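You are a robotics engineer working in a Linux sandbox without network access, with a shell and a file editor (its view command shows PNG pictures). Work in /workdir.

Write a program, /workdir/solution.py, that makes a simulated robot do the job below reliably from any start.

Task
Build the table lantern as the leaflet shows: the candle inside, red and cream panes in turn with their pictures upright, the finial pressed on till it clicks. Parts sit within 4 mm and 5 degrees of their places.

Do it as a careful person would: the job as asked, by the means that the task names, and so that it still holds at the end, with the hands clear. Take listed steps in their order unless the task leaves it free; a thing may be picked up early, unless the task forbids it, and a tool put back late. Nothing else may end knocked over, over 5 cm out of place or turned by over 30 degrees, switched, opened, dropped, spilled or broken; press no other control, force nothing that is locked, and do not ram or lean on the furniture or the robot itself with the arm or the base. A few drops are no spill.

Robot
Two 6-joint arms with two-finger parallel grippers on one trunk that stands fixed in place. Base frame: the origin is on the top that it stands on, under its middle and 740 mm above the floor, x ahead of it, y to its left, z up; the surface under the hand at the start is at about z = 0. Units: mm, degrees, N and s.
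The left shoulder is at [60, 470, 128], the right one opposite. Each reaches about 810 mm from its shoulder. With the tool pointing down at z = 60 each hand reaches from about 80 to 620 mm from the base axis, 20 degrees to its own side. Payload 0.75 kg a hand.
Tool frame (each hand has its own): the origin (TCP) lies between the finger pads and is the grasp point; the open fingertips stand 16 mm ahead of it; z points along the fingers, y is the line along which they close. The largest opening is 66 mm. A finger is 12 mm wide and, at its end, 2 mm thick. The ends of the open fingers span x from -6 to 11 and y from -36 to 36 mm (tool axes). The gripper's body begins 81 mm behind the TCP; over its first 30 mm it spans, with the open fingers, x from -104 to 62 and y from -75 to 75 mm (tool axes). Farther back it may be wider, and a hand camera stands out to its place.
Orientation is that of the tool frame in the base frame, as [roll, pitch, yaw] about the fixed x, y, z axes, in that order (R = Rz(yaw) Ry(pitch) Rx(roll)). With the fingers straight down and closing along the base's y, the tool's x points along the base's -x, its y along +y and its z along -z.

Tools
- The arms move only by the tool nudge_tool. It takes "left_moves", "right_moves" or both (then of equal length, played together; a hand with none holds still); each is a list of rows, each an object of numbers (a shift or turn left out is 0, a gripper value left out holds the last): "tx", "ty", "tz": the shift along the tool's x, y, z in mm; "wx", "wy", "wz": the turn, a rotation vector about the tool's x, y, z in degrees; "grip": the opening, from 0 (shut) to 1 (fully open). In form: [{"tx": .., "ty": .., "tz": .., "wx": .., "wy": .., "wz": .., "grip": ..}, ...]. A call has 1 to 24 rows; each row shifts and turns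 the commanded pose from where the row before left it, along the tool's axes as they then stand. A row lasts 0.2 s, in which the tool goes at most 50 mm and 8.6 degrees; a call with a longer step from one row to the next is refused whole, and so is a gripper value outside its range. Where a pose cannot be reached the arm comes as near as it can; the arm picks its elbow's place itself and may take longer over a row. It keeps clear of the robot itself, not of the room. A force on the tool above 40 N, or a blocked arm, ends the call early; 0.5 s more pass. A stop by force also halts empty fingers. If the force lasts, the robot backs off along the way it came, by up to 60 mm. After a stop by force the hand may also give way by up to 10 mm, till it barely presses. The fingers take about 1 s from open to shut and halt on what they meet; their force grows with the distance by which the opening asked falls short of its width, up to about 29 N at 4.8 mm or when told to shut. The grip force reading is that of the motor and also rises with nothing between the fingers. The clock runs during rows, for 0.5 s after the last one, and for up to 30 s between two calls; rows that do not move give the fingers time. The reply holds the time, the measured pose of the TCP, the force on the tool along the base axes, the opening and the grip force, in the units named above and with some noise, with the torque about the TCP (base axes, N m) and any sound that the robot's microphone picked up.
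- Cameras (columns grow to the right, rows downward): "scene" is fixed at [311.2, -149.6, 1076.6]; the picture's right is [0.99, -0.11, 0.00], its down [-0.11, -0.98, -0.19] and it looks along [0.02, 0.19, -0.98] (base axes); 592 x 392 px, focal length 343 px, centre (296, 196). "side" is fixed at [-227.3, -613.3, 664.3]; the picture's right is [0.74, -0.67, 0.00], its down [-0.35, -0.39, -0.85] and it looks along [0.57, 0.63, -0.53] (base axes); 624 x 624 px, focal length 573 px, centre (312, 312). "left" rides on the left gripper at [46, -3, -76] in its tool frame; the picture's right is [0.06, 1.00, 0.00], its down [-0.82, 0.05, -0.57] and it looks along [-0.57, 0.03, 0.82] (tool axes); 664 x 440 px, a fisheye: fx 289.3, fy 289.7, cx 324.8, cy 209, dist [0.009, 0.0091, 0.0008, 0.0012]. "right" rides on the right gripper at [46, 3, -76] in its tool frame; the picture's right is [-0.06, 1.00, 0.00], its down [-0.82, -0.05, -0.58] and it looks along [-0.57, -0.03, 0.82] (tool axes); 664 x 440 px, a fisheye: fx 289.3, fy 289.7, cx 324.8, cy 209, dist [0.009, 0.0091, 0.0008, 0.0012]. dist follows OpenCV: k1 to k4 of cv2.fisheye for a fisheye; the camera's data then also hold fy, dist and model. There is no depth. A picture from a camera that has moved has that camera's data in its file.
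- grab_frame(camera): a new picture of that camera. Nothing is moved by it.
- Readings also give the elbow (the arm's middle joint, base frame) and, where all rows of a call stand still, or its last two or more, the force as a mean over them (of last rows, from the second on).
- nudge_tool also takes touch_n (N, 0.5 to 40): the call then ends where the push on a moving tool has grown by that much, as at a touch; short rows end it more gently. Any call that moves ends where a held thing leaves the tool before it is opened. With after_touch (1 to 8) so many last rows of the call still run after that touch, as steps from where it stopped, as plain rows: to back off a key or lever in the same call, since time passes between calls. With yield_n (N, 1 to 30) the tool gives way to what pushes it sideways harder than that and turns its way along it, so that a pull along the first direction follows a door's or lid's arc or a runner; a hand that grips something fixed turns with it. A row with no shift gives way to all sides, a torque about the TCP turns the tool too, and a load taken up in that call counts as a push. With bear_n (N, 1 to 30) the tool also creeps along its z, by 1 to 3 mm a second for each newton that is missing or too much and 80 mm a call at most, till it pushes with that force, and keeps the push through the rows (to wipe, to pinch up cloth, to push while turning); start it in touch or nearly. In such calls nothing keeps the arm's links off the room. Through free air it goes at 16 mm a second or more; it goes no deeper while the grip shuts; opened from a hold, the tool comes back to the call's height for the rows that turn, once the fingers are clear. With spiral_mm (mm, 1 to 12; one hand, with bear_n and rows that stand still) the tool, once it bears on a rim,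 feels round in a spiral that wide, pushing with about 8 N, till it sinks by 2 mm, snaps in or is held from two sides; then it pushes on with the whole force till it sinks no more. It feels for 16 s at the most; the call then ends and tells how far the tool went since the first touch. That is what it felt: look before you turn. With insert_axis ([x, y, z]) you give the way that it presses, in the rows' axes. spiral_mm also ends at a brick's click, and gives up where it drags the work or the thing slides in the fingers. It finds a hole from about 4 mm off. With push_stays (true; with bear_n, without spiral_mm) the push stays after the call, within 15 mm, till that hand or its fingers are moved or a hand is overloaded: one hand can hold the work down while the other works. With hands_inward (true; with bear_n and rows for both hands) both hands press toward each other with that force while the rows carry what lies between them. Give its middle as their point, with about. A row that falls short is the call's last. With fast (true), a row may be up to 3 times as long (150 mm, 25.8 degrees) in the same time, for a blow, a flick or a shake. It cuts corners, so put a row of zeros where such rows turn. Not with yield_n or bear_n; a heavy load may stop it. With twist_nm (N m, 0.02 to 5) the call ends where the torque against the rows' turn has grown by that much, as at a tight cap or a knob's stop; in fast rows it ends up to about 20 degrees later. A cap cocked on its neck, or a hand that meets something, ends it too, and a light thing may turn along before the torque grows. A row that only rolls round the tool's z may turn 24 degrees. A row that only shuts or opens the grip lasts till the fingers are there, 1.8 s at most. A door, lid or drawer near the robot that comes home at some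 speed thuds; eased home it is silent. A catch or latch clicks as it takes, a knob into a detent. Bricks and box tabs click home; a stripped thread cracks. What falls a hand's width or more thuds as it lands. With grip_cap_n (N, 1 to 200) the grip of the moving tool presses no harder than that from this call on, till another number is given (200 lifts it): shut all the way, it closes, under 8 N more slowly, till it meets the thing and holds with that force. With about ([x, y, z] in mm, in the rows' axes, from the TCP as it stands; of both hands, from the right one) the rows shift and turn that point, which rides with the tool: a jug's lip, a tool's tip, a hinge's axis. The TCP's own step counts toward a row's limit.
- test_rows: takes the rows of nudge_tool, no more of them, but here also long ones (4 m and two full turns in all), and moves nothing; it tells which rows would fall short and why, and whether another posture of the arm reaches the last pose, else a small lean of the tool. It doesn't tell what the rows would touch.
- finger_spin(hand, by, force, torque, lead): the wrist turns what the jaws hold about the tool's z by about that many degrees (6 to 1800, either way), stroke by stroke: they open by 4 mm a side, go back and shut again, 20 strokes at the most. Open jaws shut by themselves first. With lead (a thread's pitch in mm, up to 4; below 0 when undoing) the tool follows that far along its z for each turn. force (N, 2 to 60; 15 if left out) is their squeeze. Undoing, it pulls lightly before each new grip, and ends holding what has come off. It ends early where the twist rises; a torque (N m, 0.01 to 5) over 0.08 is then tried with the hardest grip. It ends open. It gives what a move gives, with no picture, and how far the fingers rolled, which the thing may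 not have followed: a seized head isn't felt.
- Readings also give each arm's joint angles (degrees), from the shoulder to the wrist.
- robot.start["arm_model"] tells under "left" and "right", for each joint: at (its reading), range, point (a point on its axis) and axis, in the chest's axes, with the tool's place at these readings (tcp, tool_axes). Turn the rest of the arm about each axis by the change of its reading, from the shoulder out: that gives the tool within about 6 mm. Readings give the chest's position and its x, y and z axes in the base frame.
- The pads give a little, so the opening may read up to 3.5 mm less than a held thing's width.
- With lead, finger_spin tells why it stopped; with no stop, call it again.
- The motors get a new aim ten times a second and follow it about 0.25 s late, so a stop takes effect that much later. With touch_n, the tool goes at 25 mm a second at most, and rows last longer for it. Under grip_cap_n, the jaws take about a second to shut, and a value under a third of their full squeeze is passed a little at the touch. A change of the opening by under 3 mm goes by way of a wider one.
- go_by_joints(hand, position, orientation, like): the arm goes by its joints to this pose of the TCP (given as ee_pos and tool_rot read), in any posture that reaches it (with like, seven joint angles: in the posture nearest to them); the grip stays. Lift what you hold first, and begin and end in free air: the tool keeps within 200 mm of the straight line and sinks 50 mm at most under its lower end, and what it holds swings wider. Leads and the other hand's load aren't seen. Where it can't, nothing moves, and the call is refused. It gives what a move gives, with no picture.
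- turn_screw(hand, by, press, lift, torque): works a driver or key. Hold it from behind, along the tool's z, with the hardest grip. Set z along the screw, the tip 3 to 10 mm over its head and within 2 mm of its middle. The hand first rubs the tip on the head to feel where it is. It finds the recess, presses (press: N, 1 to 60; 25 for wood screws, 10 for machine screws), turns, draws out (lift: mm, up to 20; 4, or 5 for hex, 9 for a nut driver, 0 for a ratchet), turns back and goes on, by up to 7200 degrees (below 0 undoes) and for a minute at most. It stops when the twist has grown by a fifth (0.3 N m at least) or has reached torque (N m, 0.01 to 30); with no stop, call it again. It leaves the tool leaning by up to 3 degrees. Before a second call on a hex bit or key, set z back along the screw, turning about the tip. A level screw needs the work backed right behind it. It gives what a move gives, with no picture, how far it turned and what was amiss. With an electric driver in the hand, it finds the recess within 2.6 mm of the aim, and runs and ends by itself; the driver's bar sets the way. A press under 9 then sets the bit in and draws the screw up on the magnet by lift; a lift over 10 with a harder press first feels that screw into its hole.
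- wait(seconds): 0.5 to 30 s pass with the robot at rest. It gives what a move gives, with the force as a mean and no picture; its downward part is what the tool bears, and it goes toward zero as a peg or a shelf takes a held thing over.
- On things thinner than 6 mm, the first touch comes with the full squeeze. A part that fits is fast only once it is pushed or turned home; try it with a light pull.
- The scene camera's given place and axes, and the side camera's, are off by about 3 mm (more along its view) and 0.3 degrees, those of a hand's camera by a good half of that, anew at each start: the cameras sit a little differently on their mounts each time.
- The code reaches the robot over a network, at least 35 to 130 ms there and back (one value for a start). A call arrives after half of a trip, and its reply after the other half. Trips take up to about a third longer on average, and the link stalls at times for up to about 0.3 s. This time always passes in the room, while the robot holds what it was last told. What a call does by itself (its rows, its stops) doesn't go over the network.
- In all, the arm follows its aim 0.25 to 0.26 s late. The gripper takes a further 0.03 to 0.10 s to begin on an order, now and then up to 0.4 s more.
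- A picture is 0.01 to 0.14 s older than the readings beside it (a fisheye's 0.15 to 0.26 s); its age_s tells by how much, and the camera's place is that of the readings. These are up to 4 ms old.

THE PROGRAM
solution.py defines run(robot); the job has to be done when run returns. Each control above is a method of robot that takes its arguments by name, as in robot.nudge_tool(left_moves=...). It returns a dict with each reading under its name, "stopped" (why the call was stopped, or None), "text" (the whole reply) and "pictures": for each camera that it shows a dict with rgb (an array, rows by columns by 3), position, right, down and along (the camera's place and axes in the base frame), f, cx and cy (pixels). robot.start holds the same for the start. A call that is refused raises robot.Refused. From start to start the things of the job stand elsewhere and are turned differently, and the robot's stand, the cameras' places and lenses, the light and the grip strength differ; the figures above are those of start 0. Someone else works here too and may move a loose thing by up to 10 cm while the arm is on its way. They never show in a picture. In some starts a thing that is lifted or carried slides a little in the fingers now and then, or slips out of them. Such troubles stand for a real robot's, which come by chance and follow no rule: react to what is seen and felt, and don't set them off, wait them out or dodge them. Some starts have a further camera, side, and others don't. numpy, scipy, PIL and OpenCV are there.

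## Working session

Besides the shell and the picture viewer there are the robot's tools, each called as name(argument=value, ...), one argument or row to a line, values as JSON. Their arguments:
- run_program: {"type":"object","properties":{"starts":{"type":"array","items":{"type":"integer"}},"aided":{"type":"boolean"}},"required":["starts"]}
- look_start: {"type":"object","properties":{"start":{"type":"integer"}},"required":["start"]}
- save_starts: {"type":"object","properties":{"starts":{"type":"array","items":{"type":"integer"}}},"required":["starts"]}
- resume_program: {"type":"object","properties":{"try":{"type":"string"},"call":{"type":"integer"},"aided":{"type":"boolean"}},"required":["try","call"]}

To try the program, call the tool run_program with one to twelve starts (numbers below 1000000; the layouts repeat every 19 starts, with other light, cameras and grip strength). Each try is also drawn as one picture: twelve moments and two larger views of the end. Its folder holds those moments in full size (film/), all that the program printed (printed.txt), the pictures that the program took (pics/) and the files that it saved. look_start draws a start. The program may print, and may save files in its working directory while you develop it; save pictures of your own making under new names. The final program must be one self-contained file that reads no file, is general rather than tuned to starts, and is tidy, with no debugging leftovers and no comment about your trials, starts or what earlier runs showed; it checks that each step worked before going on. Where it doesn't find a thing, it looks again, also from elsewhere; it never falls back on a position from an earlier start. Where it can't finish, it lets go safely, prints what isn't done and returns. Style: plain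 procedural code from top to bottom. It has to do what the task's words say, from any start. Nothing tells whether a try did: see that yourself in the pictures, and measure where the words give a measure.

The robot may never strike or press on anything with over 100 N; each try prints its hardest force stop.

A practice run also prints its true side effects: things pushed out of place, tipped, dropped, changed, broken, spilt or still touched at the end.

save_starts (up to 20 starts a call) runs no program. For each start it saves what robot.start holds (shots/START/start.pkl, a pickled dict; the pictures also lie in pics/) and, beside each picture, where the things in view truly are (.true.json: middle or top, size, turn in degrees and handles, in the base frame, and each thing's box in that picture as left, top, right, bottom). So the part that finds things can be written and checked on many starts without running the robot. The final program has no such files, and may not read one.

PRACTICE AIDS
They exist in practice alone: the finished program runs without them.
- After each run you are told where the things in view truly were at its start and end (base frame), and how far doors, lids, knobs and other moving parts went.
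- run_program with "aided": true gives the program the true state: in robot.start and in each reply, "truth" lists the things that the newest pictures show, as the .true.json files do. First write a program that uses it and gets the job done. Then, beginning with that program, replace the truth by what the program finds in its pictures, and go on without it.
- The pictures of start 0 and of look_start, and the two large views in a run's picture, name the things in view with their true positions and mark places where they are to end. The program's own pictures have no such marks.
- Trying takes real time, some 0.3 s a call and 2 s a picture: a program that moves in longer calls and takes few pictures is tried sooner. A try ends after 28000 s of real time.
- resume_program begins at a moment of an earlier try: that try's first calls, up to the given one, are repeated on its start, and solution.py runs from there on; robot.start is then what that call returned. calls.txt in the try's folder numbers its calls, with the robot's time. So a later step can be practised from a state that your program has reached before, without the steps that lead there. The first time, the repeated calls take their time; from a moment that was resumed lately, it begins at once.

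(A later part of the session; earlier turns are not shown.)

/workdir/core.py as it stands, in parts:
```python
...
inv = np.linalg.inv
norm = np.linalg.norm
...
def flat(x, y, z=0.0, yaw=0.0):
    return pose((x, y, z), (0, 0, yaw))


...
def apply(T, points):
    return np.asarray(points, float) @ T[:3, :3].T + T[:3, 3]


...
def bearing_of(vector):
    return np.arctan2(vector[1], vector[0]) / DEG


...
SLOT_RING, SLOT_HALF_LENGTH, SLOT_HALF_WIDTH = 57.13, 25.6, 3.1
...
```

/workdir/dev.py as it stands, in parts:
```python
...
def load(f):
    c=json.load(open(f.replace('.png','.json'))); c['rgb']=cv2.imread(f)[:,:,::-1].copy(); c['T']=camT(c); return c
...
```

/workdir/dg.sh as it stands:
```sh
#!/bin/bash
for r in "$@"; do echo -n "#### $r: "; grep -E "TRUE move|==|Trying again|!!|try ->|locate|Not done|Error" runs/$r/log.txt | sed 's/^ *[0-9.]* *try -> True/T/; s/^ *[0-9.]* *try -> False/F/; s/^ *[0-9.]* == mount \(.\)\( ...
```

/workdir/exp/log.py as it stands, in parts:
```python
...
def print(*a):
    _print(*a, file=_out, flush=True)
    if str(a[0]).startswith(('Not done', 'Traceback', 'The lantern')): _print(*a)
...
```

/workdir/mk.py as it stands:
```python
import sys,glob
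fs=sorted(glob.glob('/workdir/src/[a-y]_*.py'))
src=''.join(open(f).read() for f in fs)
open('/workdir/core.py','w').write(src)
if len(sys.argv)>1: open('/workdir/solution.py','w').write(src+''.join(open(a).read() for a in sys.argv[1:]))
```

```bash
cd /workdir && ./dg.sh $(cd runs; ls -d 026*); grep -A9 "drag_plinth" runs/026_start16/log.txt | cut -c1-150
```

```text
#### 026_start11: Lpl Lro Lfi Lca ca:FFT re:<the red pane 2 slipped out of the fingers.> re:T re:T <the red pane 3 slipped out of the fingers.> re:po:<the post 1 slipped out of the fingers.> po:T po:T <the post 2 slipped out of the fingers.> po:
#### 026_start16: Lpl Lro Lfi Lca 106.2 TRUE move lantern plinth [338.0, 37.0, 13.0] -85.0 -> [301.0, 44.0, 13.0] -84.0 0 ca:T re:<the red pane 2 slipped out of the fingers.> re:T re:T <the red pane 3 slipped out of the fingers.> re:po:<the post 1 slipped out of the fingers.> po:T po:T <the post 2 slipped out of the fingers.> po:
#### 026_start3: Lpl Lro Lfi Lca 101.9 TRUE move lantern plinth [289.0, -9.0, 13.0] -88.0 -> [229.0, 16.0, 13.0] -88.0 0 ca:T re:<the red pane 2 slipped out of the fingers.> re:T re:T <the red pane 1 slipped out of the fingers.> re:po:<the post 1 slipped out of the fingers.> po:T po:T <the post 2 slipped out of the fingers.> po:
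  78.7 drag_plinth [295.  40.]
  81.4   grip left 66 66.0
  83.9   travel left [383.  44. 100.] [1.67 1.22 0.99] [ 52.  39.  55.   2.  85. -29.]
     fit 12 plinth 1.00 280 [ 0.27  0.58 -0.07 -0.15 -0.06 -0.03]
  88.1   settle [-0.98 -0.53  0.36] [-0.23  0.08 -0.18]
     fit 13 plinth 1.00 287 [ 0.55  0.4   0.05 -0.11 -0.03 -0.02]
  91.4   go_on [ 0.59 -0.5   1.14 -0.09 -0.09  0.16] [0.9, -2.5, 3.0]
  93.0   grip left 0 52.1
  97.0   go_on [14.59 11.17 -0.58  0.31 -0.66  2.48] [18.1, -10.3, 1.9]
  99.0   go_on [ 5.51  5.94 -0.66  1.15 -0.2  -0.22] [17.2, -7.3, 4.3]
```

```bash
cd /workdir && python3 mk.py && cp core.py solution.py && cp -r src bak/src_027 && grep -c "truth\|open(\|pickle" solution.py; md5sum solution.py
```

```text
0
6e20593d4eab6ac9c741eee74f1b8931  solution.py
```

run_program(
  starts=[4001,4002,4003,4004,4005,4006,4007,4008,4009,4010,4011,4012],
)

```text
start 4001: the program ran to its end; ended at 942 s after 730 calls; force stops 0; side effects: none; picture: runs/027_start4001/film.png
truly, at the start (base frame, mm): lantern plinth middle [173.0, 41.0, 13.0], turned -29.0 degrees; battery candle middle [239.0, -129.0, 43.0], turned -109.0 degrees; lantern post middle [241.0, 422.0, 69.0], turned -90.0 degrees; red pane middle [346.0, 400.0, 62.0], turned -90.0 degrees; lantern post middle [241.0, 377.0, 69.0], turned -90.0 degrees; cream pane middle [436.0, 400.0, 62.0], turned -90.0 degrees; lantern post middle [241.0, 332.0, 69.0], turned -90.0 degrees; red pane middle [346.0, 310.0, 62.0], turned -90.0 degrees; lantern post middle [241.0, 287.0, 69.0], turned -90.0 degrees; cream pane middle [436.0, 310.0, 62.0], turned -90.0 degrees; lantern post middle [241.0, 242.0, 69.0], turned -90.0 degrees; red pane middle [346.0, 220.0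, 62.0], turned -90.0 degrees; lantern post middle [241.0, 197.0, 69.0], turned -90.0 degrees; cream pane middle [436.0, 220.0, 62.0], turned -90.0 degrees; lantern roof middle [373.0, -230.0, 41.0], turned -90.0 degrees; brass finial middle [11.0, -154.0, 20.0], turned 60.0 degrees
truly, at the end (base frame, mm): lantern plinth middle [187.0, 45.0, 13.0], turned -30.0 degrees; battery candle middle [186.0, 45.0, 48.0], turned -93.0 degrees; lantern post middle [187.0, 111.0, 76.0], turned -60.0 degrees; red pane middle [215.0, 94.0, 67.0], turned 150.0 degrees; lantern post middle [130.0, 78.0, 76.0], turned -60.0 degrees; cream pane middle [157.0, 96.0, 67.0], turned -150.0 degrees; lantern post middle [244.0, 78.0, 76.0], turned -30.0 degrees; red pane middle [130.0, 44.0, 67.0], turned 90.0 degrees; lantern post middle [130.0, 12.0, 76.0], turned -105.0 degrees; cream pane middle [244.0, 44.0, 67.0], turned -90.0 degrees; lantern post middle [244.0, 12.0, 76.0], turned -135.0 degrees; red pane middle [215.0, -5.0, 67.0], turned -150.0 degrees; lantern post middle [187.0, -21.0, 76.0], turned -120.0 degrees; cream pane middle [157.0, -6.0, 67.0], turned 150.0 degrees; lantern roof middle [187.0, 45.0, 162.0], turned -30.0 degrees; brass finial middle [187.0, 45.0, 204.0], turned 142.0 degrees
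The lantern is built.

start 4002: the program ran to its end; ended at 946 s after 688 calls; force stops 0; side effects: none; picture: runs/027_start4002/film.png
truly, at the start (base frame, mm): lantern plinth middle [356.0, 37.0, 13.0], turned -92.0 degrees; battery candle middle [204.0, -277.0, 43.0], turned 103.0 degrees; lantern post middle [241.0, 422.0, 69.0], turned -90.0 degrees; red pane middle [346.0, 400.0, 62.0], turned -90.0 degrees; lantern post middle [241.0, 377.0, 69.0], turned -90.0 degrees; cream pane middle [436.0, 400.0, 62.0], turned -90.0 degrees; lantern post middle [241.0, 332.0, 69.0], turned -90.0 degrees; red pane middle [346.0, 310.0, 62.0], turned -90.0 degrees; lantern post middle [241.0, 287.0, 69.0], turned -90.0 degrees; cream pane middle [436.0, 310.0, 62.0], turned -90.0 degrees; lantern post middle [241.0, 242.0, 69.0], turned -90.0 degrees; red pane middle [346.0, 220.0, 62.0], turned -90.0 degrees; lantern post middle [241.0, 197.0, 69.0], turned -90.0 degrees; cream pane middle [436.0, 220.0, 62.0], turned -90.0 degrees; lantern roof middle [355.0, -248.0, 41.0], turned -97.0 degrees; brass finial middle [219.0, -55.0, 20.0], turned 9.0 degrees
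truly, at the end (base frame, mm): lantern plinth middle [285.0, 45.0, 13.0], turned -91.0 degrees; battery candle middle [285.0, 45.0, 48.0], turned -169.0 degrees; lantern post middle [286.0, 111.0, 76.0], turned 149.0 degrees; red pane middle [257.0, 95.0, 67.0], turned -151.0 degrees; lantern post middle [228.0, 79.0, 76.0], turned 134.0 degrees; cream pane middle [314.0, 94.0, 67.0], turned 149.0 degrees; lantern post middle [342.0, 77.0, 76.0], turned 163.0 degrees; red pane middle [344.0, 44.0, 67.0], turned -91.0 degrees; lantern post middle [227.0, 14.0, 76.0], turned 164.0 degrees; cream pane middle [228.0, 47.0, 67.0], turned -91.0 degrees; lantern post middle [341.0, 11.0, 76.0], turned -76.0 degrees; red pane middle [254.0, -6.0, 67.0], turned 149.0 degrees; lantern post middle [283.0, -21.0, 76.0], turned -137.0 degrees; cream pane middle [312.0, -5.0, 67.0], turned -151.0 degrees; lantern roof middle [284.0, 46.0, 162.0], turned -31.0 degrees; brass finial middle [284.0, 46.0, 204.0], turned -34.0 degrees
The lantern is built.

start 4003: the program ran to its end; ended at 1045 s after 761 calls; force stops 0; side effects: none; picture: runs/027_start4003/film.png
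truly, at the start (base frame, mm): lantern plinth middle [197.0, -17.0, 13.0], turned 106.0 degrees; battery candle middle [357.0, -7.0, 38.0], turned 83.0 degrees; lantern post middle [177.0, 367.0, 69.0], turned -88.0 degrees; red pane middle [283.0, 348.0, 62.0], turned -88.0 degrees; lantern post middle [178.0, 322.0, 69.0], turned -88.0 degrees; cream pane middle [373.0, 350.0, 62.0], turned -88.0 degrees; lantern post middle [180.0, 277.0, 69.0], turned -88.0 degrees; red pane middle [285.0, 258.0, 62.0], turned -88.0 degrees; lantern post middle [181.0, 232.0, 69.0], turned -88.0 degrees; cream pane middle [375.0, 260.0, 62.0], turned -88.0 degrees; lantern post middle [182.0, 187.0, 69.0], turned -88.0 degrees; red pane middle [288.0, 168.0, 62.0], turned -88.0 degrees; lantern post middle [183.0, 142.0, 69.0], turned -88.0 degrees; cream pane middle [378.0, 170.0, 62.0], turned -88.0 degrees; lantern roof middle [323.0, -280.0, 41.0], turned -90.0 degrees; brass finial middle [85.0, -242.0, 20.0], turned 30.0 degrees
truly, at the end (base frame, mm): lantern plinth middle [202.0, 6.0, 13.0], turned 105.0 degrees; battery candle middle [202.0, 7.0, 48.0], turned 67.0 degrees; lantern post middle [185.0, 70.0, 76.0], turned -45.0 degrees; red pane middle [160.0, 49.0, 67.0], turned 45.0 degrees; lantern post middle [139.0, 24.0, 76.0], turned 0.0 degrees; cream pane middle [217.0, 62.0, 67.0], turned 165.0 degrees; lantern post middle [249.0, 53.0, 76.0], turned 30.0 degrees; red pane middle [257.0, 21.0, 67.0], turned 105.0 degrees; lantern post middle [155.0, -40.0, 76.0], turned -60.0 degrees; cream pane middle [147.0, -8.0, 67.0], turned 105.0 degrees; lantern post middle [266.0, -11.0, 76.0], turned -15.0 degrees; red pane middle [187.0, -51.0, 67.0], turned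 -15.0 degrees; lantern post middle [219.0, -57.0, 76.0], turned 165.0 degrees; cream pane middle [241.0, -33.0, 67.0], turned -135.0 degrees; lantern roof middle [203.0, 6.0, 162.0], turned -75.0 degrees; brass finial middle [203.0, 6.0, 204.0], turned 104.0 degrees
Trying again: the post 4 does not go into its place.
The lantern is built.

start 4004: the program ran to its end; ended at 903 s after 693 calls; force stops 0; side effects: none; picture: runs/027_start4004/film.png
truly, at the start (base frame, mm): lantern plinth middle [184.0, 33.0, 13.0], turned -25.0 degrees; battery candle middle [143.0, -148.0, 38.0], turned 14.0 degrees; lantern post middle [241.0, 422.0, 69.0], turned -90.0 degrees; red pane middle [346.0, 400.0, 62.0], turned -90.0 degrees; lantern post middle [241.0, 377.0, 69.0], turned -90.0 degrees; cream pane middle [436.0, 400.0, 62.0], turned -90.0 degrees; lantern post middle [241.0, 332.0, 69.0], turned -90.0 degrees; red pane middle [346.0, 310.0, 62.0], turned -90.0 degrees; lantern post middle [241.0, 287.0, 69.0], turned -90.0 degrees; cream pane middle [436.0, 310.0, 62.0], turned -90.0 degrees; lantern post middle [241.0, 242.0, 69.0], turned -90.0 degrees; red pane middle [346.0, 220.0, 62.0], turned -90.0 degrees; lantern post middle [241.0, 197.0, 69.0], turned -90.0 degrees; cream pane middle [436.0, 220.0, 62.0], turned -90.0 degrees; lantern roof middle [373.0, -230.0, 41.0], turned -90.0 degrees; brass finial middle [388.0, 76.0, 20.0], turned 88.0 degrees
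truly, at the end (base frame, mm): lantern plinth middle [184.0, 33.0, 13.0], turned -25.0 degrees; battery candle middle [185.0, 32.0, 48.0], turned 19.0 degrees; lantern post middle [179.0, 99.0, 76.0], turned -40.0 degrees; red pane middle [152.0, 80.0, 67.0], turned -145.0 degrees; lantern post middle [125.0, 61.0, 76.0], turned -40.0 degrees; cream pane middle [210.0, 87.0, 67.0], turned 155.0 degrees; lantern post middle [238.0, 70.0, 76.0], turned -25.0 degrees; red pane middle [241.0, 37.0, 67.0], turned -85.0 degrees; lantern post middle [130.0, -4.0, 76.0], turned 79.0 degrees; cream pane middle [127.0, 28.0, 67.0], turned 95.0 degrees; lantern post middle [244.0, 5.0, 76.0], turned -130.0 degrees; red pane middle [160.0, -18.0, 67.0], turned 155.0 degrees; lantern post middle [189.0, -33.0, 76.0], turned -116.0 degrees; cream pane middle [217.0, -14.0, 67.0], turned -145.0 degrees; lantern roof middle [183.0, 33.0, 162.0], turned -85.0 degrees; brass finial middle [183.0, 33.0, 204.0], turned 89.0 degrees
The lantern is built.

start 4005: the program ran to its end; ended at 868 s after 626 calls; force stops 0; side effects: none; picture: runs/027_start4005/film.png
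truly, at the start (base frame, mm): lantern plinth middle [263.0, 35.0, 13.0], turned 100.0 degrees; battery candle middle [185.0, -327.0, 43.0], turned 40.0 degrees; lantern post middle [191.0, 422.0, 69.0], turned -90.0 degrees; red pane middle [296.0, 400.0, 62.0], turned -90.0 degrees; lantern post middle [191.0, 377.0, 69.0], turned -90.0 degrees; cream pane middle [386.0, 400.0, 62.0], turned -90.0 degrees; lantern post middle [191.0, 332.0, 69.0], turned -90.0 degrees; red pane middle [296.0, 310.0, 62.0], turned -90.0 degrees; lantern post middle [191.0, 287.0, 69.0], turned -90.0 degrees; cream pane middle [386.0, 310.0, 62.0], turned -90.0 degrees; lantern post middle [191.0, 242.0, 69.0], turned -90.0 degrees; red pane middle [296.0, 220.0, 62.0], turned -90.0 degrees; lantern post middle [191.0, 197.0, 69.0], turned -90.0 degrees; cream pane middle [386.0, 220.0, 62.0], turned -90.0 degrees; lantern roof middle [327.0, -275.0, 41.0], turned 86.0 degrees; brass finial middle [96.0, -104.0, 20.0], turned 140.0 degrees
truly, at the end (base frame, mm): lantern plinth middle [263.0, 35.0, 13.0], turned 100.0 degrees; battery candle middle [263.0, 34.0, 48.0], turned 170.0 degrees; lantern post middle [252.0, 100.0, 76.0], turned -47.0 degrees; red pane middle [227.0, 79.0, 67.0], turned -140.0 degrees; lantern post middle [201.0, 58.0, 76.0], turned -35.0 degrees; cream pane middle [283.0, 89.0, 67.0], turned 160.0 degrees; lantern post middle [314.0, 77.0, 76.0], turned -6.0 degrees; red pane middle [320.0, 45.0, 67.0], turned -80.0 degrees; lantern post middle [213.0, -7.0, 76.0], turned 8.0 degrees; cream pane middle [207.0, 26.0, 67.0], turned -81.0 degrees; lantern post middle [325.0, 12.0, 76.0], turned -35.0 degrees; red pane middle [243.0, -21.0, 67.0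], turned -20.0 degrees; lantern post middle [274.0, -30.0, 76.0], turned -5.0 degrees; cream pane middle [300.0, -9.0, 67.0], turned -140.0 degrees; lantern roof middle [264.0, 34.0, 162.0], turned 100.0 degrees; brass finial middle [264.0, 34.0, 204.0], turned 136.0 degrees
The lantern is built.

start 4006: the program ran to its end; ended at 974 s after 728 calls; force stops 0; side effects: none; picture: runs/027_start4006/film.png
truly, at the start (base frame, mm): lantern plinth middle [338.0, 37.0, 13.0], turned -85.0 degrees; battery candle middle [177.0, 47.0, 38.0], turned 89.0 degrees; lantern post middle [228.0, 416.0, 69.0], turned -87.0 degrees; red pane middle [334.0, 399.0, 62.0], turned -87.0 degrees; lantern post middle [230.0, 371.0, 69.0], turned -87.0 degrees; cream pane middle [423.0, 403.0, 62.0], turned -87.0 degrees; lantern post middle [232.0, 326.0, 69.0], turned -87.0 degrees; red pane middle [338.0, 309.0, 62.0], turned -87.0 degrees; lantern post middle [234.0, 281.0, 69.0], turned -87.0 degrees; cream pane middle [428.0, 313.0, 62.0], turned -87.0 degrees; lantern post middle [236.0, 236.0, 69.0], turned -87.0 degrees; red pane middle [342.0, 219.0, 62.0], turned -87.0 degrees; lantern post middle [238.0, 192.0, 69.0], turned -87.0 degrees; cream pane middle [432.0, 223.0, 62.0], turned -87.0 degrees; lantern roof middle [274.0, -213.0, 41.0], turned -2.0 degrees; brass finial middle [177.0, -323.0, 25.0], turned 147.0 degrees
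truly, at the end (base frame, mm): lantern plinth middle [301.0, 45.0, 13.0], turned -85.0 degrees; battery candle middle [301.0, 45.0, 48.0], turned 79.0 degrees; lantern post middle [295.0, 112.0, 76.0], turned -25.0 degrees; red pane middle [268.0, 92.0, 67.0], turned -145.0 degrees; lantern post middle [241.0, 74.0, 76.0], turned -25.0 degrees; cream pane middle [325.0, 98.0, 67.0], turned 155.0 degrees; lantern post middle [355.0, 84.0, 76.0], turned 170.0 degrees; red pane middle [360.0, 50.0, 67.0], turned -85.0 degrees; lantern post middle [247.0, 8.0, 76.0], turned 169.0 degrees; cream pane middle [242.0, 41.0, 67.0], turned -85.0 degrees; lantern post middle [361.0, 18.0, 76.0], turned -145.0 degrees; red pane middle [276.0, -9.0, 67.0], turned 155.0 degrees; lantern post middle [307.0, -20.0, 76.0], turned 154.0 degrees; cream pane middle [333.0, -2.0, 67.0], turned -145.0 degrees; lantern roof middle [300.0, 46.0, 162.0], turned -25.0 degrees; brass finial middle [300.0, 46.0, 204.0], turned -118.0 degrees
The lantern is built.

start 4007: the program ran to its end; ended at 1021 s after 755 calls; force stops 0; side effects: none; picture: runs/027_start4007/film.png
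truly, at the start (base frame, mm): lantern plinth middle [186.0, 14.0, 13.0], turned -175.0 degrees; battery candle middle [348.0, 37.0, 38.0], turned -66.0 degrees; lantern post middle [191.0, 372.0, 69.0], turned -90.0 degrees; red pane middle [296.0, 350.0, 62.0], turned -90.0 degrees; lantern post middle [191.0, 327.0, 69.0], turned -90.0 degrees; cream pane middle [386.0, 350.0, 62.0], turned -90.0 degrees; lantern post middle [191.0, 282.0, 69.0], turned -90.0 degrees; red pane middle [296.0, 260.0, 62.0], turned -90.0 degrees; lantern post middle [191.0, 237.0, 69.0], turned -90.0 degrees; cream pane middle [386.0, 260.0, 62.0], turned -90.0 degrees; lantern post middle [191.0, 192.0, 69.0], turned -90.0 degrees; red pane middle [296.0, 170.0, 62.0], turned -90.0 degrees; lantern post middle [191.0, 147.0, 69.0], turned -90.0 degrees; cream pane middle [386.0, 170.0, 62.0], turned -90.0 degrees; lantern roof middle [323.0, -280.0, 41.0], turned -90.0 degrees; brass finial middle [81.0, -129.0, 20.0], turned 168.0 degrees
truly, at the end (base frame, mm): lantern plinth middle [186.0, 14.0, 13.0], turned -175.0 degrees; battery candle middle [186.0, 14.0, 48.0], turned -61.0 degrees; lantern post middle [148.0, 68.0, 76.0], turned -37.0 degrees; red pane middle [134.0, 38.0, 67.0], turned -115.0 degrees; lantern post middle [214.0, 73.0, 76.0], turned 5.0 degrees; cream pane middle [181.0, 71.0, 67.0], turned -175.0 degrees; lantern post middle [120.0, 8.0, 76.0], turned -100.0 degrees; red pane middle [234.0, 46.0, 67.0], turned -55.0 degrees; lantern post middle [252.0, 19.0, 76.0], turned 4.0 degrees; cream pane middle [138.0, -20.0, 67.0], turned 125.0 degrees; lantern post middle [158.0, -46.0, 76.0], turned -40.0 degrees; red pane middle [192.0, -45.0, 67.0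], turned 5.0 degrees; lantern post middle [224.0, -40.0, 76.0], turned -70.0 degrees; cream pane middle [238.0, -11.0, 67.0], turned -115.0 degrees; lantern roof middle [187.0, 13.0, 162.0], turned -55.0 degrees; brass finial middle [187.0, 13.0, 204.0], turned 157.0 degrees
The lantern is built.

start 4008: the program ran to its end; ended at 964 s after 699 calls; force stops 0; side effects: none; picture: runs/027_start4008/film.png
truly, at the start (base frame, mm): lantern plinth middle [255.0, -26.0, 13.0], turned 79.0 degrees; battery candle middle [134.0, -190.0, 38.0], turned 10.0 degrees; lantern post middle [241.0, 372.0, 69.0], turned -90.0 degrees; red pane middle [346.0, 350.0, 62.0], turned -90.0 degrees; lantern post middle [241.0, 327.0, 69.0], turned -90.0 degrees; cream pane middle [436.0, 350.0, 62.0], turned -90.0 degrees; lantern post middle [241.0, 282.0, 69.0], turned -90.0 degrees; red pane middle [346.0, 260.0, 62.0], turned -90.0 degrees; lantern post middle [241.0, 237.0, 69.0], turned -90.0 degrees; cream pane middle [436.0, 260.0, 62.0], turned -90.0 degrees; lantern post middle [241.0, 192.0, 69.0], turned -90.0 degrees; red pane middle [346.0, 170.0, 62.0], turned -90.0 degrees; lantern post middle [241.0, 147.0, 69.0], turned -90.0 degrees; cream pane middle [436.0, 170.0, 62.0], turned -90.0 degrees; lantern roof middle [373.0, -280.0, 41.0], turned -90.0 degrees; brass finial middle [255.0, -288.0, 25.0], turned -143.0 degrees
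truly, at the end (base frame, mm): lantern plinth middle [246.0, 16.0, 13.0], turned 76.0 degrees; battery candle middle [247.0, 15.0, 48.0], turned -94.0 degrees; lantern post middle [199.0, 62.0, 76.0], turned -29.0 degrees; red pane middle [189.0, 30.0, 67.0], turned -104.0 degrees; lantern post middle [262.0, 80.0, 76.0], turned -14.0 degrees; cream pane middle [231.0, 68.0, 67.0], turned -164.0 degrees; lantern post middle [182.0, -3.0, 76.0], turned -44.0 degrees; red pane middle [284.0, 56.0, 67.0], turned 136.0 degrees; lantern post middle [310.0, 34.0, 76.0], turned -9.0 degrees; cream pane middle [207.0, -26.0, 67.0], turned 136.0 degrees; lantern post middle [231.0, -48.0, 76.0], turned -29.0 degrees; red pane middle [262.0, -39.0, 67.0], turned 16.0 degrees; lantern post middle [294.0, -30.0, 76.0], turned -82.0 degrees; cream pane middle [301.0, 2.0, 67.0], turned -104.0 degrees; lantern roof middle [247.0, 15.0, 162.0], turned -44.0 degrees; brass finial middle [247.0, 15.0, 204.0], turned 157.0 degrees
Trying again: the red pane 3 does not go into its place.
The lantern is built.

start 4009: the program ran to its end; ended at 930 s after 669 calls; force stops 0; side effects: none; picture: runs/027_start4009/film.png
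truly, at the start (base frame, mm): lantern plinth middle [362.0, -28.0, 13.0], turned -86.0 degrees; battery candle middle [195.0, -83.0, 38.0], turned 151.0 degrees; lantern post middle [241.0, 372.0, 69.0], turned -90.0 degrees; red pane middle [346.0, 350.0, 62.0], turned -90.0 degrees; lantern post middle [241.0, 327.0, 69.0], turned -90.0 degrees; cream pane middle [436.0, 350.0, 62.0], turned -90.0 degrees; lantern post middle [241.0, 282.0, 69.0], turned -90.0 degrees; red pane middle [346.0, 260.0, 62.0], turned -90.0 degrees; lantern post middle [241.0, 237.0, 69.0], turned -90.0 degrees; cream pane middle [436.0, 260.0, 62.0], turned -90.0 degrees; lantern post middle [241.0, 192.0, 69.0], turned -90.0 degrees; red pane middle [346.0, 170.0, 62.0], turned -90.0 degrees; lantern post middle [241.0, 147.0, 69.0], turned -90.0 degrees; cream pane middle [436.0, 170.0, 62.0], turned -90.0 degrees; lantern roof middle [352.0, -305.0, 41.0], turned -93.0 degrees; brass finial middle [193.0, -184.0, 25.0], turned 65.0 degrees
truly, at the end (base frame, mm): lantern plinth middle [254.0, 27.0, 13.0], turned -85.0 degrees; battery candle middle [253.0, 26.0, 48.0], turned 141.0 degrees; lantern post middle [249.0, 92.0, 76.0], turned -25.0 degrees; red pane middle [222.0, 74.0, 67.0], turned -145.0 degrees; lantern post middle [194.0, 54.0, 76.0], turned -40.0 degrees; cream pane middle [279.0, 78.0, 67.0], turned 155.0 degrees; lantern post middle [308.0, 64.0, 76.0], turned -10.0 degrees; red pane middle [313.0, 32.0, 67.0], turned -85.0 degrees; lantern post middle [200.0, -11.0, 76.0], turned -10.0 degrees; cream pane middle [197.0, 22.0, 67.0], turned -85.0 degrees; lantern post middle [314.0, -1.0, 76.0], turned -25.0 degrees; red pane middle [230.0, -25.0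, 67.0], turned -25.0 degrees; lantern post middle [260.0, -40.0, 76.0], turned -100.0 degrees; cream pane middle [288.0, -22.0, 67.0], turned -145.0 degrees; lantern roof middle [253.0, 27.0, 162.0], turned -85.0 degrees; brass finial middle [253.0, 27.0, 204.0], turned 160.0 degrees
The lantern is built.

start 4010: the program ran to its end; ended at 946 s after 699 calls; force stops 0; side effects: none; picture: runs/027_start4010/film.png
truly, at the start (base frame, mm): lantern plinth middle [329.0, -9.0, 13.0], turned -79.0 degrees; battery candle middle [139.0, -270.0, 38.0], turned 69.0 degrees; lantern post middle [241.0, 372.0, 69.0], turned -90.0 degrees; red pane middle [346.0, 350.0, 62.0], turned -90.0 degrees; lantern post middle [241.0, 327.0, 69.0], turned -90.0 degrees; cream pane middle [436.0, 350.0, 62.0], turned -90.0 degrees; lantern post middle [241.0, 282.0, 69.0], turned -90.0 degrees; red pane middle [346.0, 260.0, 62.0], turned -90.0 degrees; lantern post middle [241.0, 237.0, 69.0], turned -90.0 degrees; cream pane middle [436.0, 260.0, 62.0], turned -90.0 degrees; lantern post middle [241.0, 192.0, 69.0], turned -90.0 degrees; red pane middle [346.0, 170.0, 62.0], turned -90.0 degrees; lantern post middle [241.0, 147.0, 69.0], turned -90.0 degrees; cream pane middle [436.0, 170.0, 62.0], turned -90.0 degrees; lantern roof middle [320.0, -324.0, 41.0], turned 123.0 degrees; brass finial middle [456.0, -95.0, 20.0], turned 2.0 degrees
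truly, at the end (base frame, mm): lantern plinth middle [251.0, 17.0, 13.0], turned -80.0 degrees; battery candle middle [251.0, 16.0, 48.0], turned -42.0 degrees; lantern post middle [240.0, 82.0, 76.0], turned -35.0 degrees; red pane middle [214.0, 63.0, 67.0], turned -140.0 degrees; lantern post middle [189.0, 40.0, 76.0], turned -20.0 degrees; cream pane middle [272.0, 73.0, 67.0], turned 160.0 degrees; lantern post middle [302.0, 59.0, 76.0], turned 160.0 degrees; red pane middle [310.0, 27.0, 67.0], turned -80.0 degrees; lantern post middle [200.0, -25.0, 76.0], turned 174.0 degrees; cream pane middle [195.0, 8.0, 67.0], turned -80.0 degrees; lantern post middle [313.0, -5.0, 76.0], turned -170.0 degrees; red pane middle [231.0, -39.0, 67.0], turned 160.0 degrees; lantern post middle [262.0, -48.0, 76.0], turned 158.0 degrees; cream pane middle [289.0, -29.0, 67.0], turned -140.0 degrees; lantern roof middle [250.0, 17.0, 162.0], turned 40.0 degrees; brass finial middle [250.0, 17.0, 204.0], turned 27.0 degrees
Trying again: the post 1 does not go into its place.
The lantern is built.

start 4011: the program ran to its end; ended at 941 s after 717 calls; force stops 0; side effects: none; picture: runs/027_start4011/film.png
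truly, at the start (base frame, mm): lantern plinth middle [356.0, 37.0, 13.0], turned 84.0 degrees; battery candle middle [235.0, 111.0, 38.0], turned 91.0 degrees; lantern post middle [241.0, 422.0, 69.0], turned -90.0 degrees; red pane middle [346.0, 400.0, 62.0], turned -90.0 degrees; lantern post middle [241.0, 377.0, 69.0], turned -90.0 degrees; cream pane middle [436.0, 400.0, 62.0], turned -90.0 degrees; lantern post middle [241.0, 332.0, 69.0], turned -90.0 degrees; red pane middle [346.0, 310.0, 62.0], turned -90.0 degrees; lantern post middle [241.0, 287.0, 69.0], turned -90.0 degrees; cream pane middle [436.0, 310.0, 62.0], turned -90.0 degrees; lantern post middle [241.0, 242.0, 69.0], turned -90.0 degrees; red pane middle [346.0, 220.0, 62.0], turned -90.0 degrees; lantern post middle [241.0, 197.0, 69.0], turned -90.0 degrees; cream pane middle [436.0, 220.0, 62.0], turned -90.0 degrees; lantern roof middle [346.0, -262.0, 41.0], turned -98.0 degrees; brass finial middle [189.0, -346.0, 25.0], turned -125.0 degrees
truly, at the end (base frame, mm): lantern plinth middle [282.0, 42.0, 13.0], turned 84.0 degrees; battery candle middle [281.0, 42.0, 48.0], turned 9.0 degrees; lantern post middle [228.0, 81.0, 76.0], turned 128.0 degrees; red pane middle [225.0, 48.0, 67.0], turned -96.0 degrees; lantern post middle [289.0, 107.0, 76.0], turned 144.0 degrees; cream pane middle [258.0, 94.0, 67.0], turned -156.0 degrees; lantern post middle [221.0, 15.0, 76.0], turned 144.0 degrees; red pane middle [315.0, 88.0, 67.0], turned 144.0 degrees; lantern post middle [342.0, 68.0, 76.0], turned 175.0 degrees; cream pane middle [248.0, -4.0, 67.0], turned 144.0 degrees; lantern post middle [275.0, -24.0, 76.0], turned 129.0 degrees; red pane middle [305.0, -11.0, 67.0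], turned -156.0 degrees; lantern post middle [335.0, 3.0, 76.0], turned -81.0 degrees; cream pane middle [341.0, 35.0, 67.0], turned -96.0 degrees; lantern roof middle [282.0, 41.0, 162.0], turned -36.0 degrees; brass finial middle [282.0, 41.0, 204.0], turned 47.0 degrees
The lantern is built.

start 4012: the program ran to its end; ended at 910 s after 675 calls; force stops 0; side effects: none; picture: runs/027_start4012/film.png
truly, at the start (base frame, mm): lantern plinth middle [289.0, -9.0, 13.0], turned -88.0 degrees; battery candle middle [119.0, 41.0, 38.0], turned 50.0 degrees; lantern post middle [180.0, 363.0, 69.0], turned -88.0 degrees; red pane middle [286.0, 345.0, 62.0], turned -88.0 degrees; lantern post middle [182.0, 318.0, 69.0], turned -88.0 degrees; cream pane middle [376.0, 348.0, 62.0], turned -88.0 degrees; lantern post middle [184.0, 273.0, 69.0], turned -88.0 degrees; red pane middle [289.0, 255.0, 62.0], turned -88.0 degrees; lantern post middle [185.0, 228.0, 69.0], turned -88.0 degrees; cream pane middle [379.0, 258.0, 62.0], turned -88.0 degrees; lantern post middle [187.0, 183.0, 69.0], turned -88.0 degrees; red pane middle [293.0, 165.0, 62.0], turned -88.0 degrees; lantern post middle [189.0, 138.0, 69.0], turned -88.0 degrees; cream pane middle [383.0, 169.0, 62.0], turned -88.0 degrees; lantern roof middle [285.0, -301.0, 41.0], turned -46.0 degrees; brass finial middle [119.0, -317.0, 20.0], turned 167.0 degrees
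truly, at the end (base frame, mm): lantern plinth middle [243.0, 17.0, 13.0], turned -87.0 degrees; battery candle middle [242.0, 17.0, 48.0], turned 98.0 degrees; lantern post middle [239.0, 83.0, 76.0], turned -26.0 degrees; red pane middle [211.0, 65.0, 67.0], turned 34.0 degrees; lantern post middle [184.0, 47.0, 76.0], turned 18.0 degrees; cream pane middle [269.0, 70.0, 67.0], turned 153.0 degrees; lantern post middle [297.0, 54.0, 76.0], turned 138.0 degrees; red pane middle [302.0, 21.0, 67.0], turned 93.0 degrees; lantern post middle [187.0, -19.0, 76.0], turned 153.0 degrees; cream pane middle [185.0, 14.0, 67.0], turned -87.0 degrees; lantern post middle [302.0, -12.0, 76.0], turned -147.0 degrees; red pane middle [216.0, -36.0, 67.0], turned 153.0 degrees; lantern post middle [246.0, -48.0, 76.0], turned 152.0 degrees; cream pane middle [275.0, -32.0, 67.0], turned -147.0 degrees; lantern roof middle [242.0, 17.0, 162.0], turned 33.0 degrees; brass finial middle [242.0, 17.0, 204.0], turned 48.0 degrees
The lantern is built.
```

```bash
cd /workdir && ls runs/027_start4008 && cat runs/027_start4008/printed.txt | head -5; tail -3 runs/027_start4008/calls.txt; python3 - <<'EOF'
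from lg import *
for r in sorted(glob.glob('runs/025_*')):
    L=pickle.load(open(r+'/log.pkl','rb'));last={}
    th=[e['truth'] for e in L if e.get('truth')]
    P=[t for x in th for t in x if t['name']=='lantern plinth'][-1];T=flat(*P['centre'][:2],0,P['yaw'])
    for e in L:
        for t in e.get('truth') or []:
            c=apply(inv(T),t['centre'])
            if 'pane' in t['name'] and norm(c[:2])<70:
                k=int(bearing_of(c)%360//60);S=flat(0,0,0,30+60*k)@flat(SLOT_RING,0)
                last[k]=(apply(inv(S),c)[:2].round(1).tolist(),t['tilt'],round(e['time']))
    print(r[-8:],*[v for k,v in sorted(last.items())])
EOF
```

```text
calls.txt
film
film.png
pics
printed.txt
solution.py
Trying again: the red pane 3 does not go into its place.
The lantern is built.
697 958.2 s wait
698 958.4 s grab_frame
699 963.5 s nudge_tool
start300 ([-2.5, -0.2], 3, 907) ([-0.4, -0.9], 0, 907) ([-0.8, 0.3], 0, 907) ([-0.3, -0.7], 0, 907) ([-0.2, 0.1], 0, 907) ([0.5, -0.3], 0, 907)
start301 ([0.0, -0.1], 0, 916) ([1.9, -0.1], 3, 916) ([-0.3, 0.9], 0, 916) ([-0.3, 1.2], 0, 916) ([1.0, 1.0], 0, 916) ([3.2, 0.5], 3, 916)
start302 ([-0.5, 0.6], 0, 867) ([0.2, 1.0], 0, 867) ([0.1, 0.2], 0, 867) ([2.5, -0.3], 3, 867) ([0.1, 0.0], 0, 867) ([2.4, 0.2], 3, 867)
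start303 ([-0.1, -0.7], 0, 919) ([1.8, -0.8], 3, 919) ([0.9, 0.4], 2, 919) ([2.3, 0.6], 3, 919) ([2.8, -0.5], 2, 919) ([3.0, -0.3], 3, 919)
start304 ([2.8, -0.6], 3, 882) ([1.9, -1.1], 3, 882) ([-0.3, -0.1], 0, 882) ([-0.3, 0.2], 0, 882) ([0.0, 0.0], 0, 882) ([0.1, -1.0], 0, 882)
start305 ([-1.8, -0.4], 2, 971) ([-0.1, 0.1], 0, 971) ([0.1, -0.4], 0, 971) ([0.4, -0.9], 0, 971) ([-0.3, -0.9], 0, 971) ([-0.2, 0.6], 0, 971)
start306 ([0.1, 0.8], 0, 1042) ([2.2, 0.2], 3, 1042) ([-2.1, -0.8], 3, 1042) ([2.9, -0.4], 3, 1042) ([2.3, -0.8], 3, 1042) ([-0.5, 0.3], 0, 1042)
start307 ([0.6, -0.3], 0, 895) ([2.0, -0.1], 3, 895) ([-0.3, -0.1], 0, 895) ([1.9, -0.0], 2, 895) ([0.0, 0.0], 0, 895) ([-0.3, -0.1], 0, 895)
start308 ([-0.8, -0.4], 0, 922) ([0.1, 0.0], 0, 922) ([0.0, -1.0], 0, 922) ([0.6, -0.7], 0, 922) ([0.6, -1.3], 0, 922) ([-0.1, -0.0], 0, 922)
start309 ([0.1, -0.2], 0, 948) ([0.2, -1.0], 0, 948) ([2.5, 0.3], 3, 948) ([-2.1, -0.3], 3, 948) ([0.1, -0.0], 0, 948) ([0.3, -0.1], 0, 948)
start310 ([0.6, -0.0], 0, 941) ([-1.4, -0.0], 2, 941) ([-0.9, -0.5], 0, 941) ([-0.4, 0.1], 0, 941) ([2.7, 0.5], 3, 941) ([2.5, 0.6], 3, 941)
start311 ([-0.8, 0.2], 0, 981) ([-0.9, -0.1], 0, 981) ([0.3, -0.1], 0, 981) ([2.8, 0.7], 3, 981) ([-1.9, -0.2], 3, 981) ([1.7, -0.3], 3, 981)
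```

```bash
cd /workdir && cat > meas.py <<'EOF'
import numpy as np,sys
# per line: start | plinth x y yaw | candle x y | (post x y, pane x y yaw) x 6, panes red/cream in turn as listed | roof x y yaw | finial x y
for line in open(sys.argv[1]):
    v=np.array(line.split(),float);s,P,yaw=int(v[0]),v[1:3],v[3];r=v[6:36].reshape(6,5)
    def miss(xy,ring,first):
        a=np.radians(yaw+first+60*np.arange(6));d=np.linalg.norm(P+ring*np.c_[np.cos(a),np.sin(a)]-xy,axis=1);return d.min(),d.argmin()
    posts=[miss(x[:2],66,0) for x in r];panes=[miss(x[2:4],57.13,30) for x in r]
    w=lambda a,p:abs((a+p/2)%p-p/2)
    turn=max([w(x[4]-(yaw+30+60*k+90),180) for x,(d,k) in zip(r,panes)]+[w(v[38]-yaw,60)])
    red={k%2 for d,k in panes[::2]};cream={k%2 for d,k in panes[1::2]}
    print(s,'candle %.1f posts %.1f panes %.1f roof %.1f finial-on-roof %.1f turn %.0f'%(np.linalg.norm(v[4:6]-P),max(posts)[0],max(panes)[0],np.linalg.norm(v[36:38]-P),np.linalg.norm(v[39:41]-v[36:38]),turn),
          'in turn' if len(red)==len(cream)==1 and red!=cream and len({k for d,k in panes})==len({k for d,k in posts})==6 else 'WRONG')
EOF
cat > ends027.txt <<'EOF'
4001 187 45 -30 186 45 187 111 215 94 150 130 78 157 96 -150 244 78 130 44 90 130 12 244 44 -90 244 12 215 -5 -150 187 -21 157 -6 150 187 45 -30 187 45
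4002 285 45 -91 285 45 286 111 257 95 -151 228 79 314 94 149 342 77 344 44 -91 227 14 228 47 -91 341 11 254 -6 149 283 -21 312 -5 -151 284 46 -31 284 46
4003 202 6 105 202 7 185 70 160 49 45 139 24 217 62 165 249 53 257 21 105 155 -40 147 -8 105 266 -11 187 -51 -15 219 -57 241 -33 -135 203 6 -75 203 6
4004 184 33 -25 185 32 179 99 152 80 -145 125 61 210 87 155 238 70 241 37 -85 130 -4 127 28 95 244 5 160 -18 155 189 -33 217 -14 -145 183 33 -85 183 33
4005 263 35 100 263 34 252 100 227 79 -140 201 58 283 89 160 314 77 320 45 -80 213 -7 207 26 -81 325 12 243 -21 -20 274 -30 300 -9 -140 264 34 100 264 34
4006 301 45 -85 301 45 295 112 268 92 -145 241 74 325 98 155 355 84 360 50 -85 247 8 242 41 -85 361 18 276 -9 155 307 -20 333 -2 -145 300 46 -25 300 46
4007 186 14 -175 186 14 148 68 134 38 -115 214 73 181 71 -175 120 8 234 46 -55 252 19 138 -20 125 158 -46 192 -45 5 224 -40 238 -11 -115 187 13 -55 187 13
4008 246 16 76 247 15 199 62 189 30 -104 262 80 231 68 -164 182 -3 284 56 136 310 34 207 -26 136 231 -48 262 -39 16 294 -30 301 2 -104 247 15 -44 247 15
4009 254 27 -85 253 26 249 92 222 74 -145 194 54 279 78 155 308 64 313 32 -85 200 -11 197 22 -85 314 -1 230 -25 -25 260 -40 288 -22 -145 253 27 -85 253 27
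4010 251 17 -80 251 16 240 82 214 63 -140 189 40 272 73 160 302 59 310 27 -80 200 -25 195 8 -80 313 -5 231 -39 160 262 -48 289 -29 -140 250 17 40 250 17
4011 282 42 84 281 42 228 81 225 48 -96 289 107 258 94 -156 221 15 315 88 144 342 68 248 -4 144 275 -24 305 -11 -156 335 3 341 35 -96 282 41 -36 282 41
4012 243 17 -87 242 17 239 83 211 65 34 184 47 269 70 153 297 54 302 21 93 187 -19 185 14 -87 302 -12 216 -36 153 246 -48 275 -32 -147 242 17 33 242 17
EOF
python3 meas.py ends027.txt
```

```text
4001 candle 1.0 posts 0.2 panes 2.1 roof 0.0 finial-on-roof 0.0 turn 0 in turn
4002 candle 0.0 posts 1.0 panes 2.6 roof 1.4 finial-on-roof 0.0 turn 0 in turn
4003 candle 1.0 posts 1.2 panes 3.1 roof 1.0 finial-on-roof 0.0 turn 0 in turn
4004 candle 1.4 posts 0.9 panes 2.9 roof 1.0 finial-on-roof 0.0 turn 0 in turn
4005 candle 1.0 posts 0.7 panes 2.4 roof 1.4 finial-on-roof 0.0 turn 1 in turn
4006 candle 0.0 posts 1.3 panes 2.4 roof 1.4 finial-on-roof 0.0 turn 0 in turn
4007 candle 0.0 posts 0.8 panes 2.3 roof 1.4 finial-on-roof 0.0 turn 0 in turn
4008 candle 1.4 posts 1.0 panes 3.0 roof 1.4 finial-on-roof 0.0 turn 0 in turn
4009 candle 1.4 posts 1.3 panes 2.5 roof 1.0 finial-on-roof 0.0 turn 0 in turn
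4010 candle 1.0 posts 0.6 panes 2.7 roof 1.0 finial-on-roof 0.0 turn 0 in turn
4011 candle 1.0 posts 0.9 panes 2.4 roof 1.0 finial-on-roof 0.0 turn 0 in turn
4012 candle 1.0 posts 1.7 panes 2.4 roof 1.0 finial-on-roof 0.0 turn 1 in turn
```

View /workdir/runs/027_start4008/film.png

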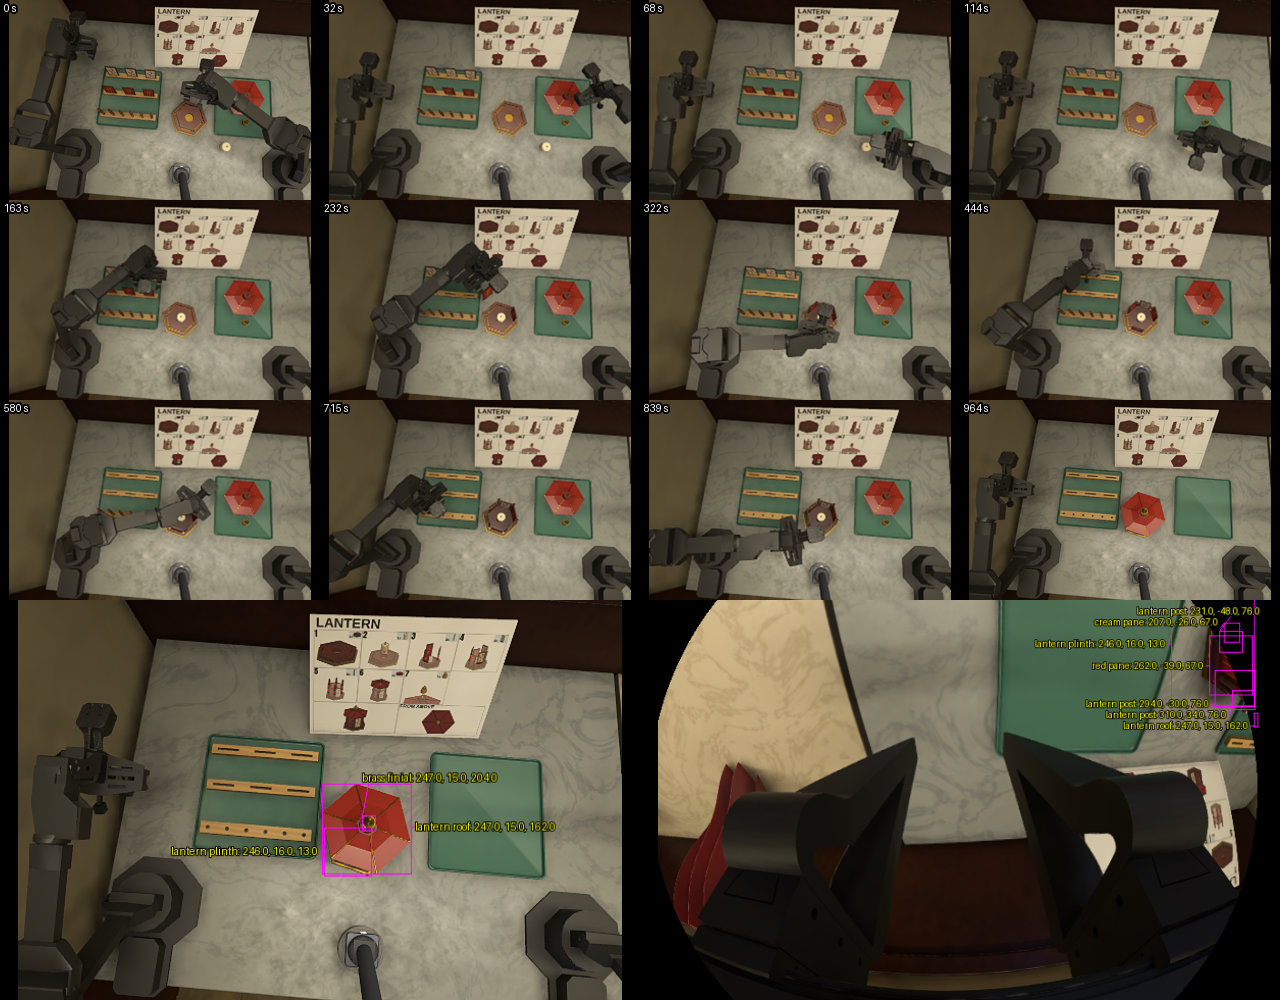

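```bash
cd /workdir && cp solution.py bak/solution_027.py && python3 mk.py exp/log.py && python3 -c "print([s%19 for s in (5016,5020,5021,5022,5023,5024,5025,5026,5039,5044,5048,5063)])"
```

```text
[0, 4, 5, 6, 7, 8, 9, 10, 4, 9, 13, 9]
```

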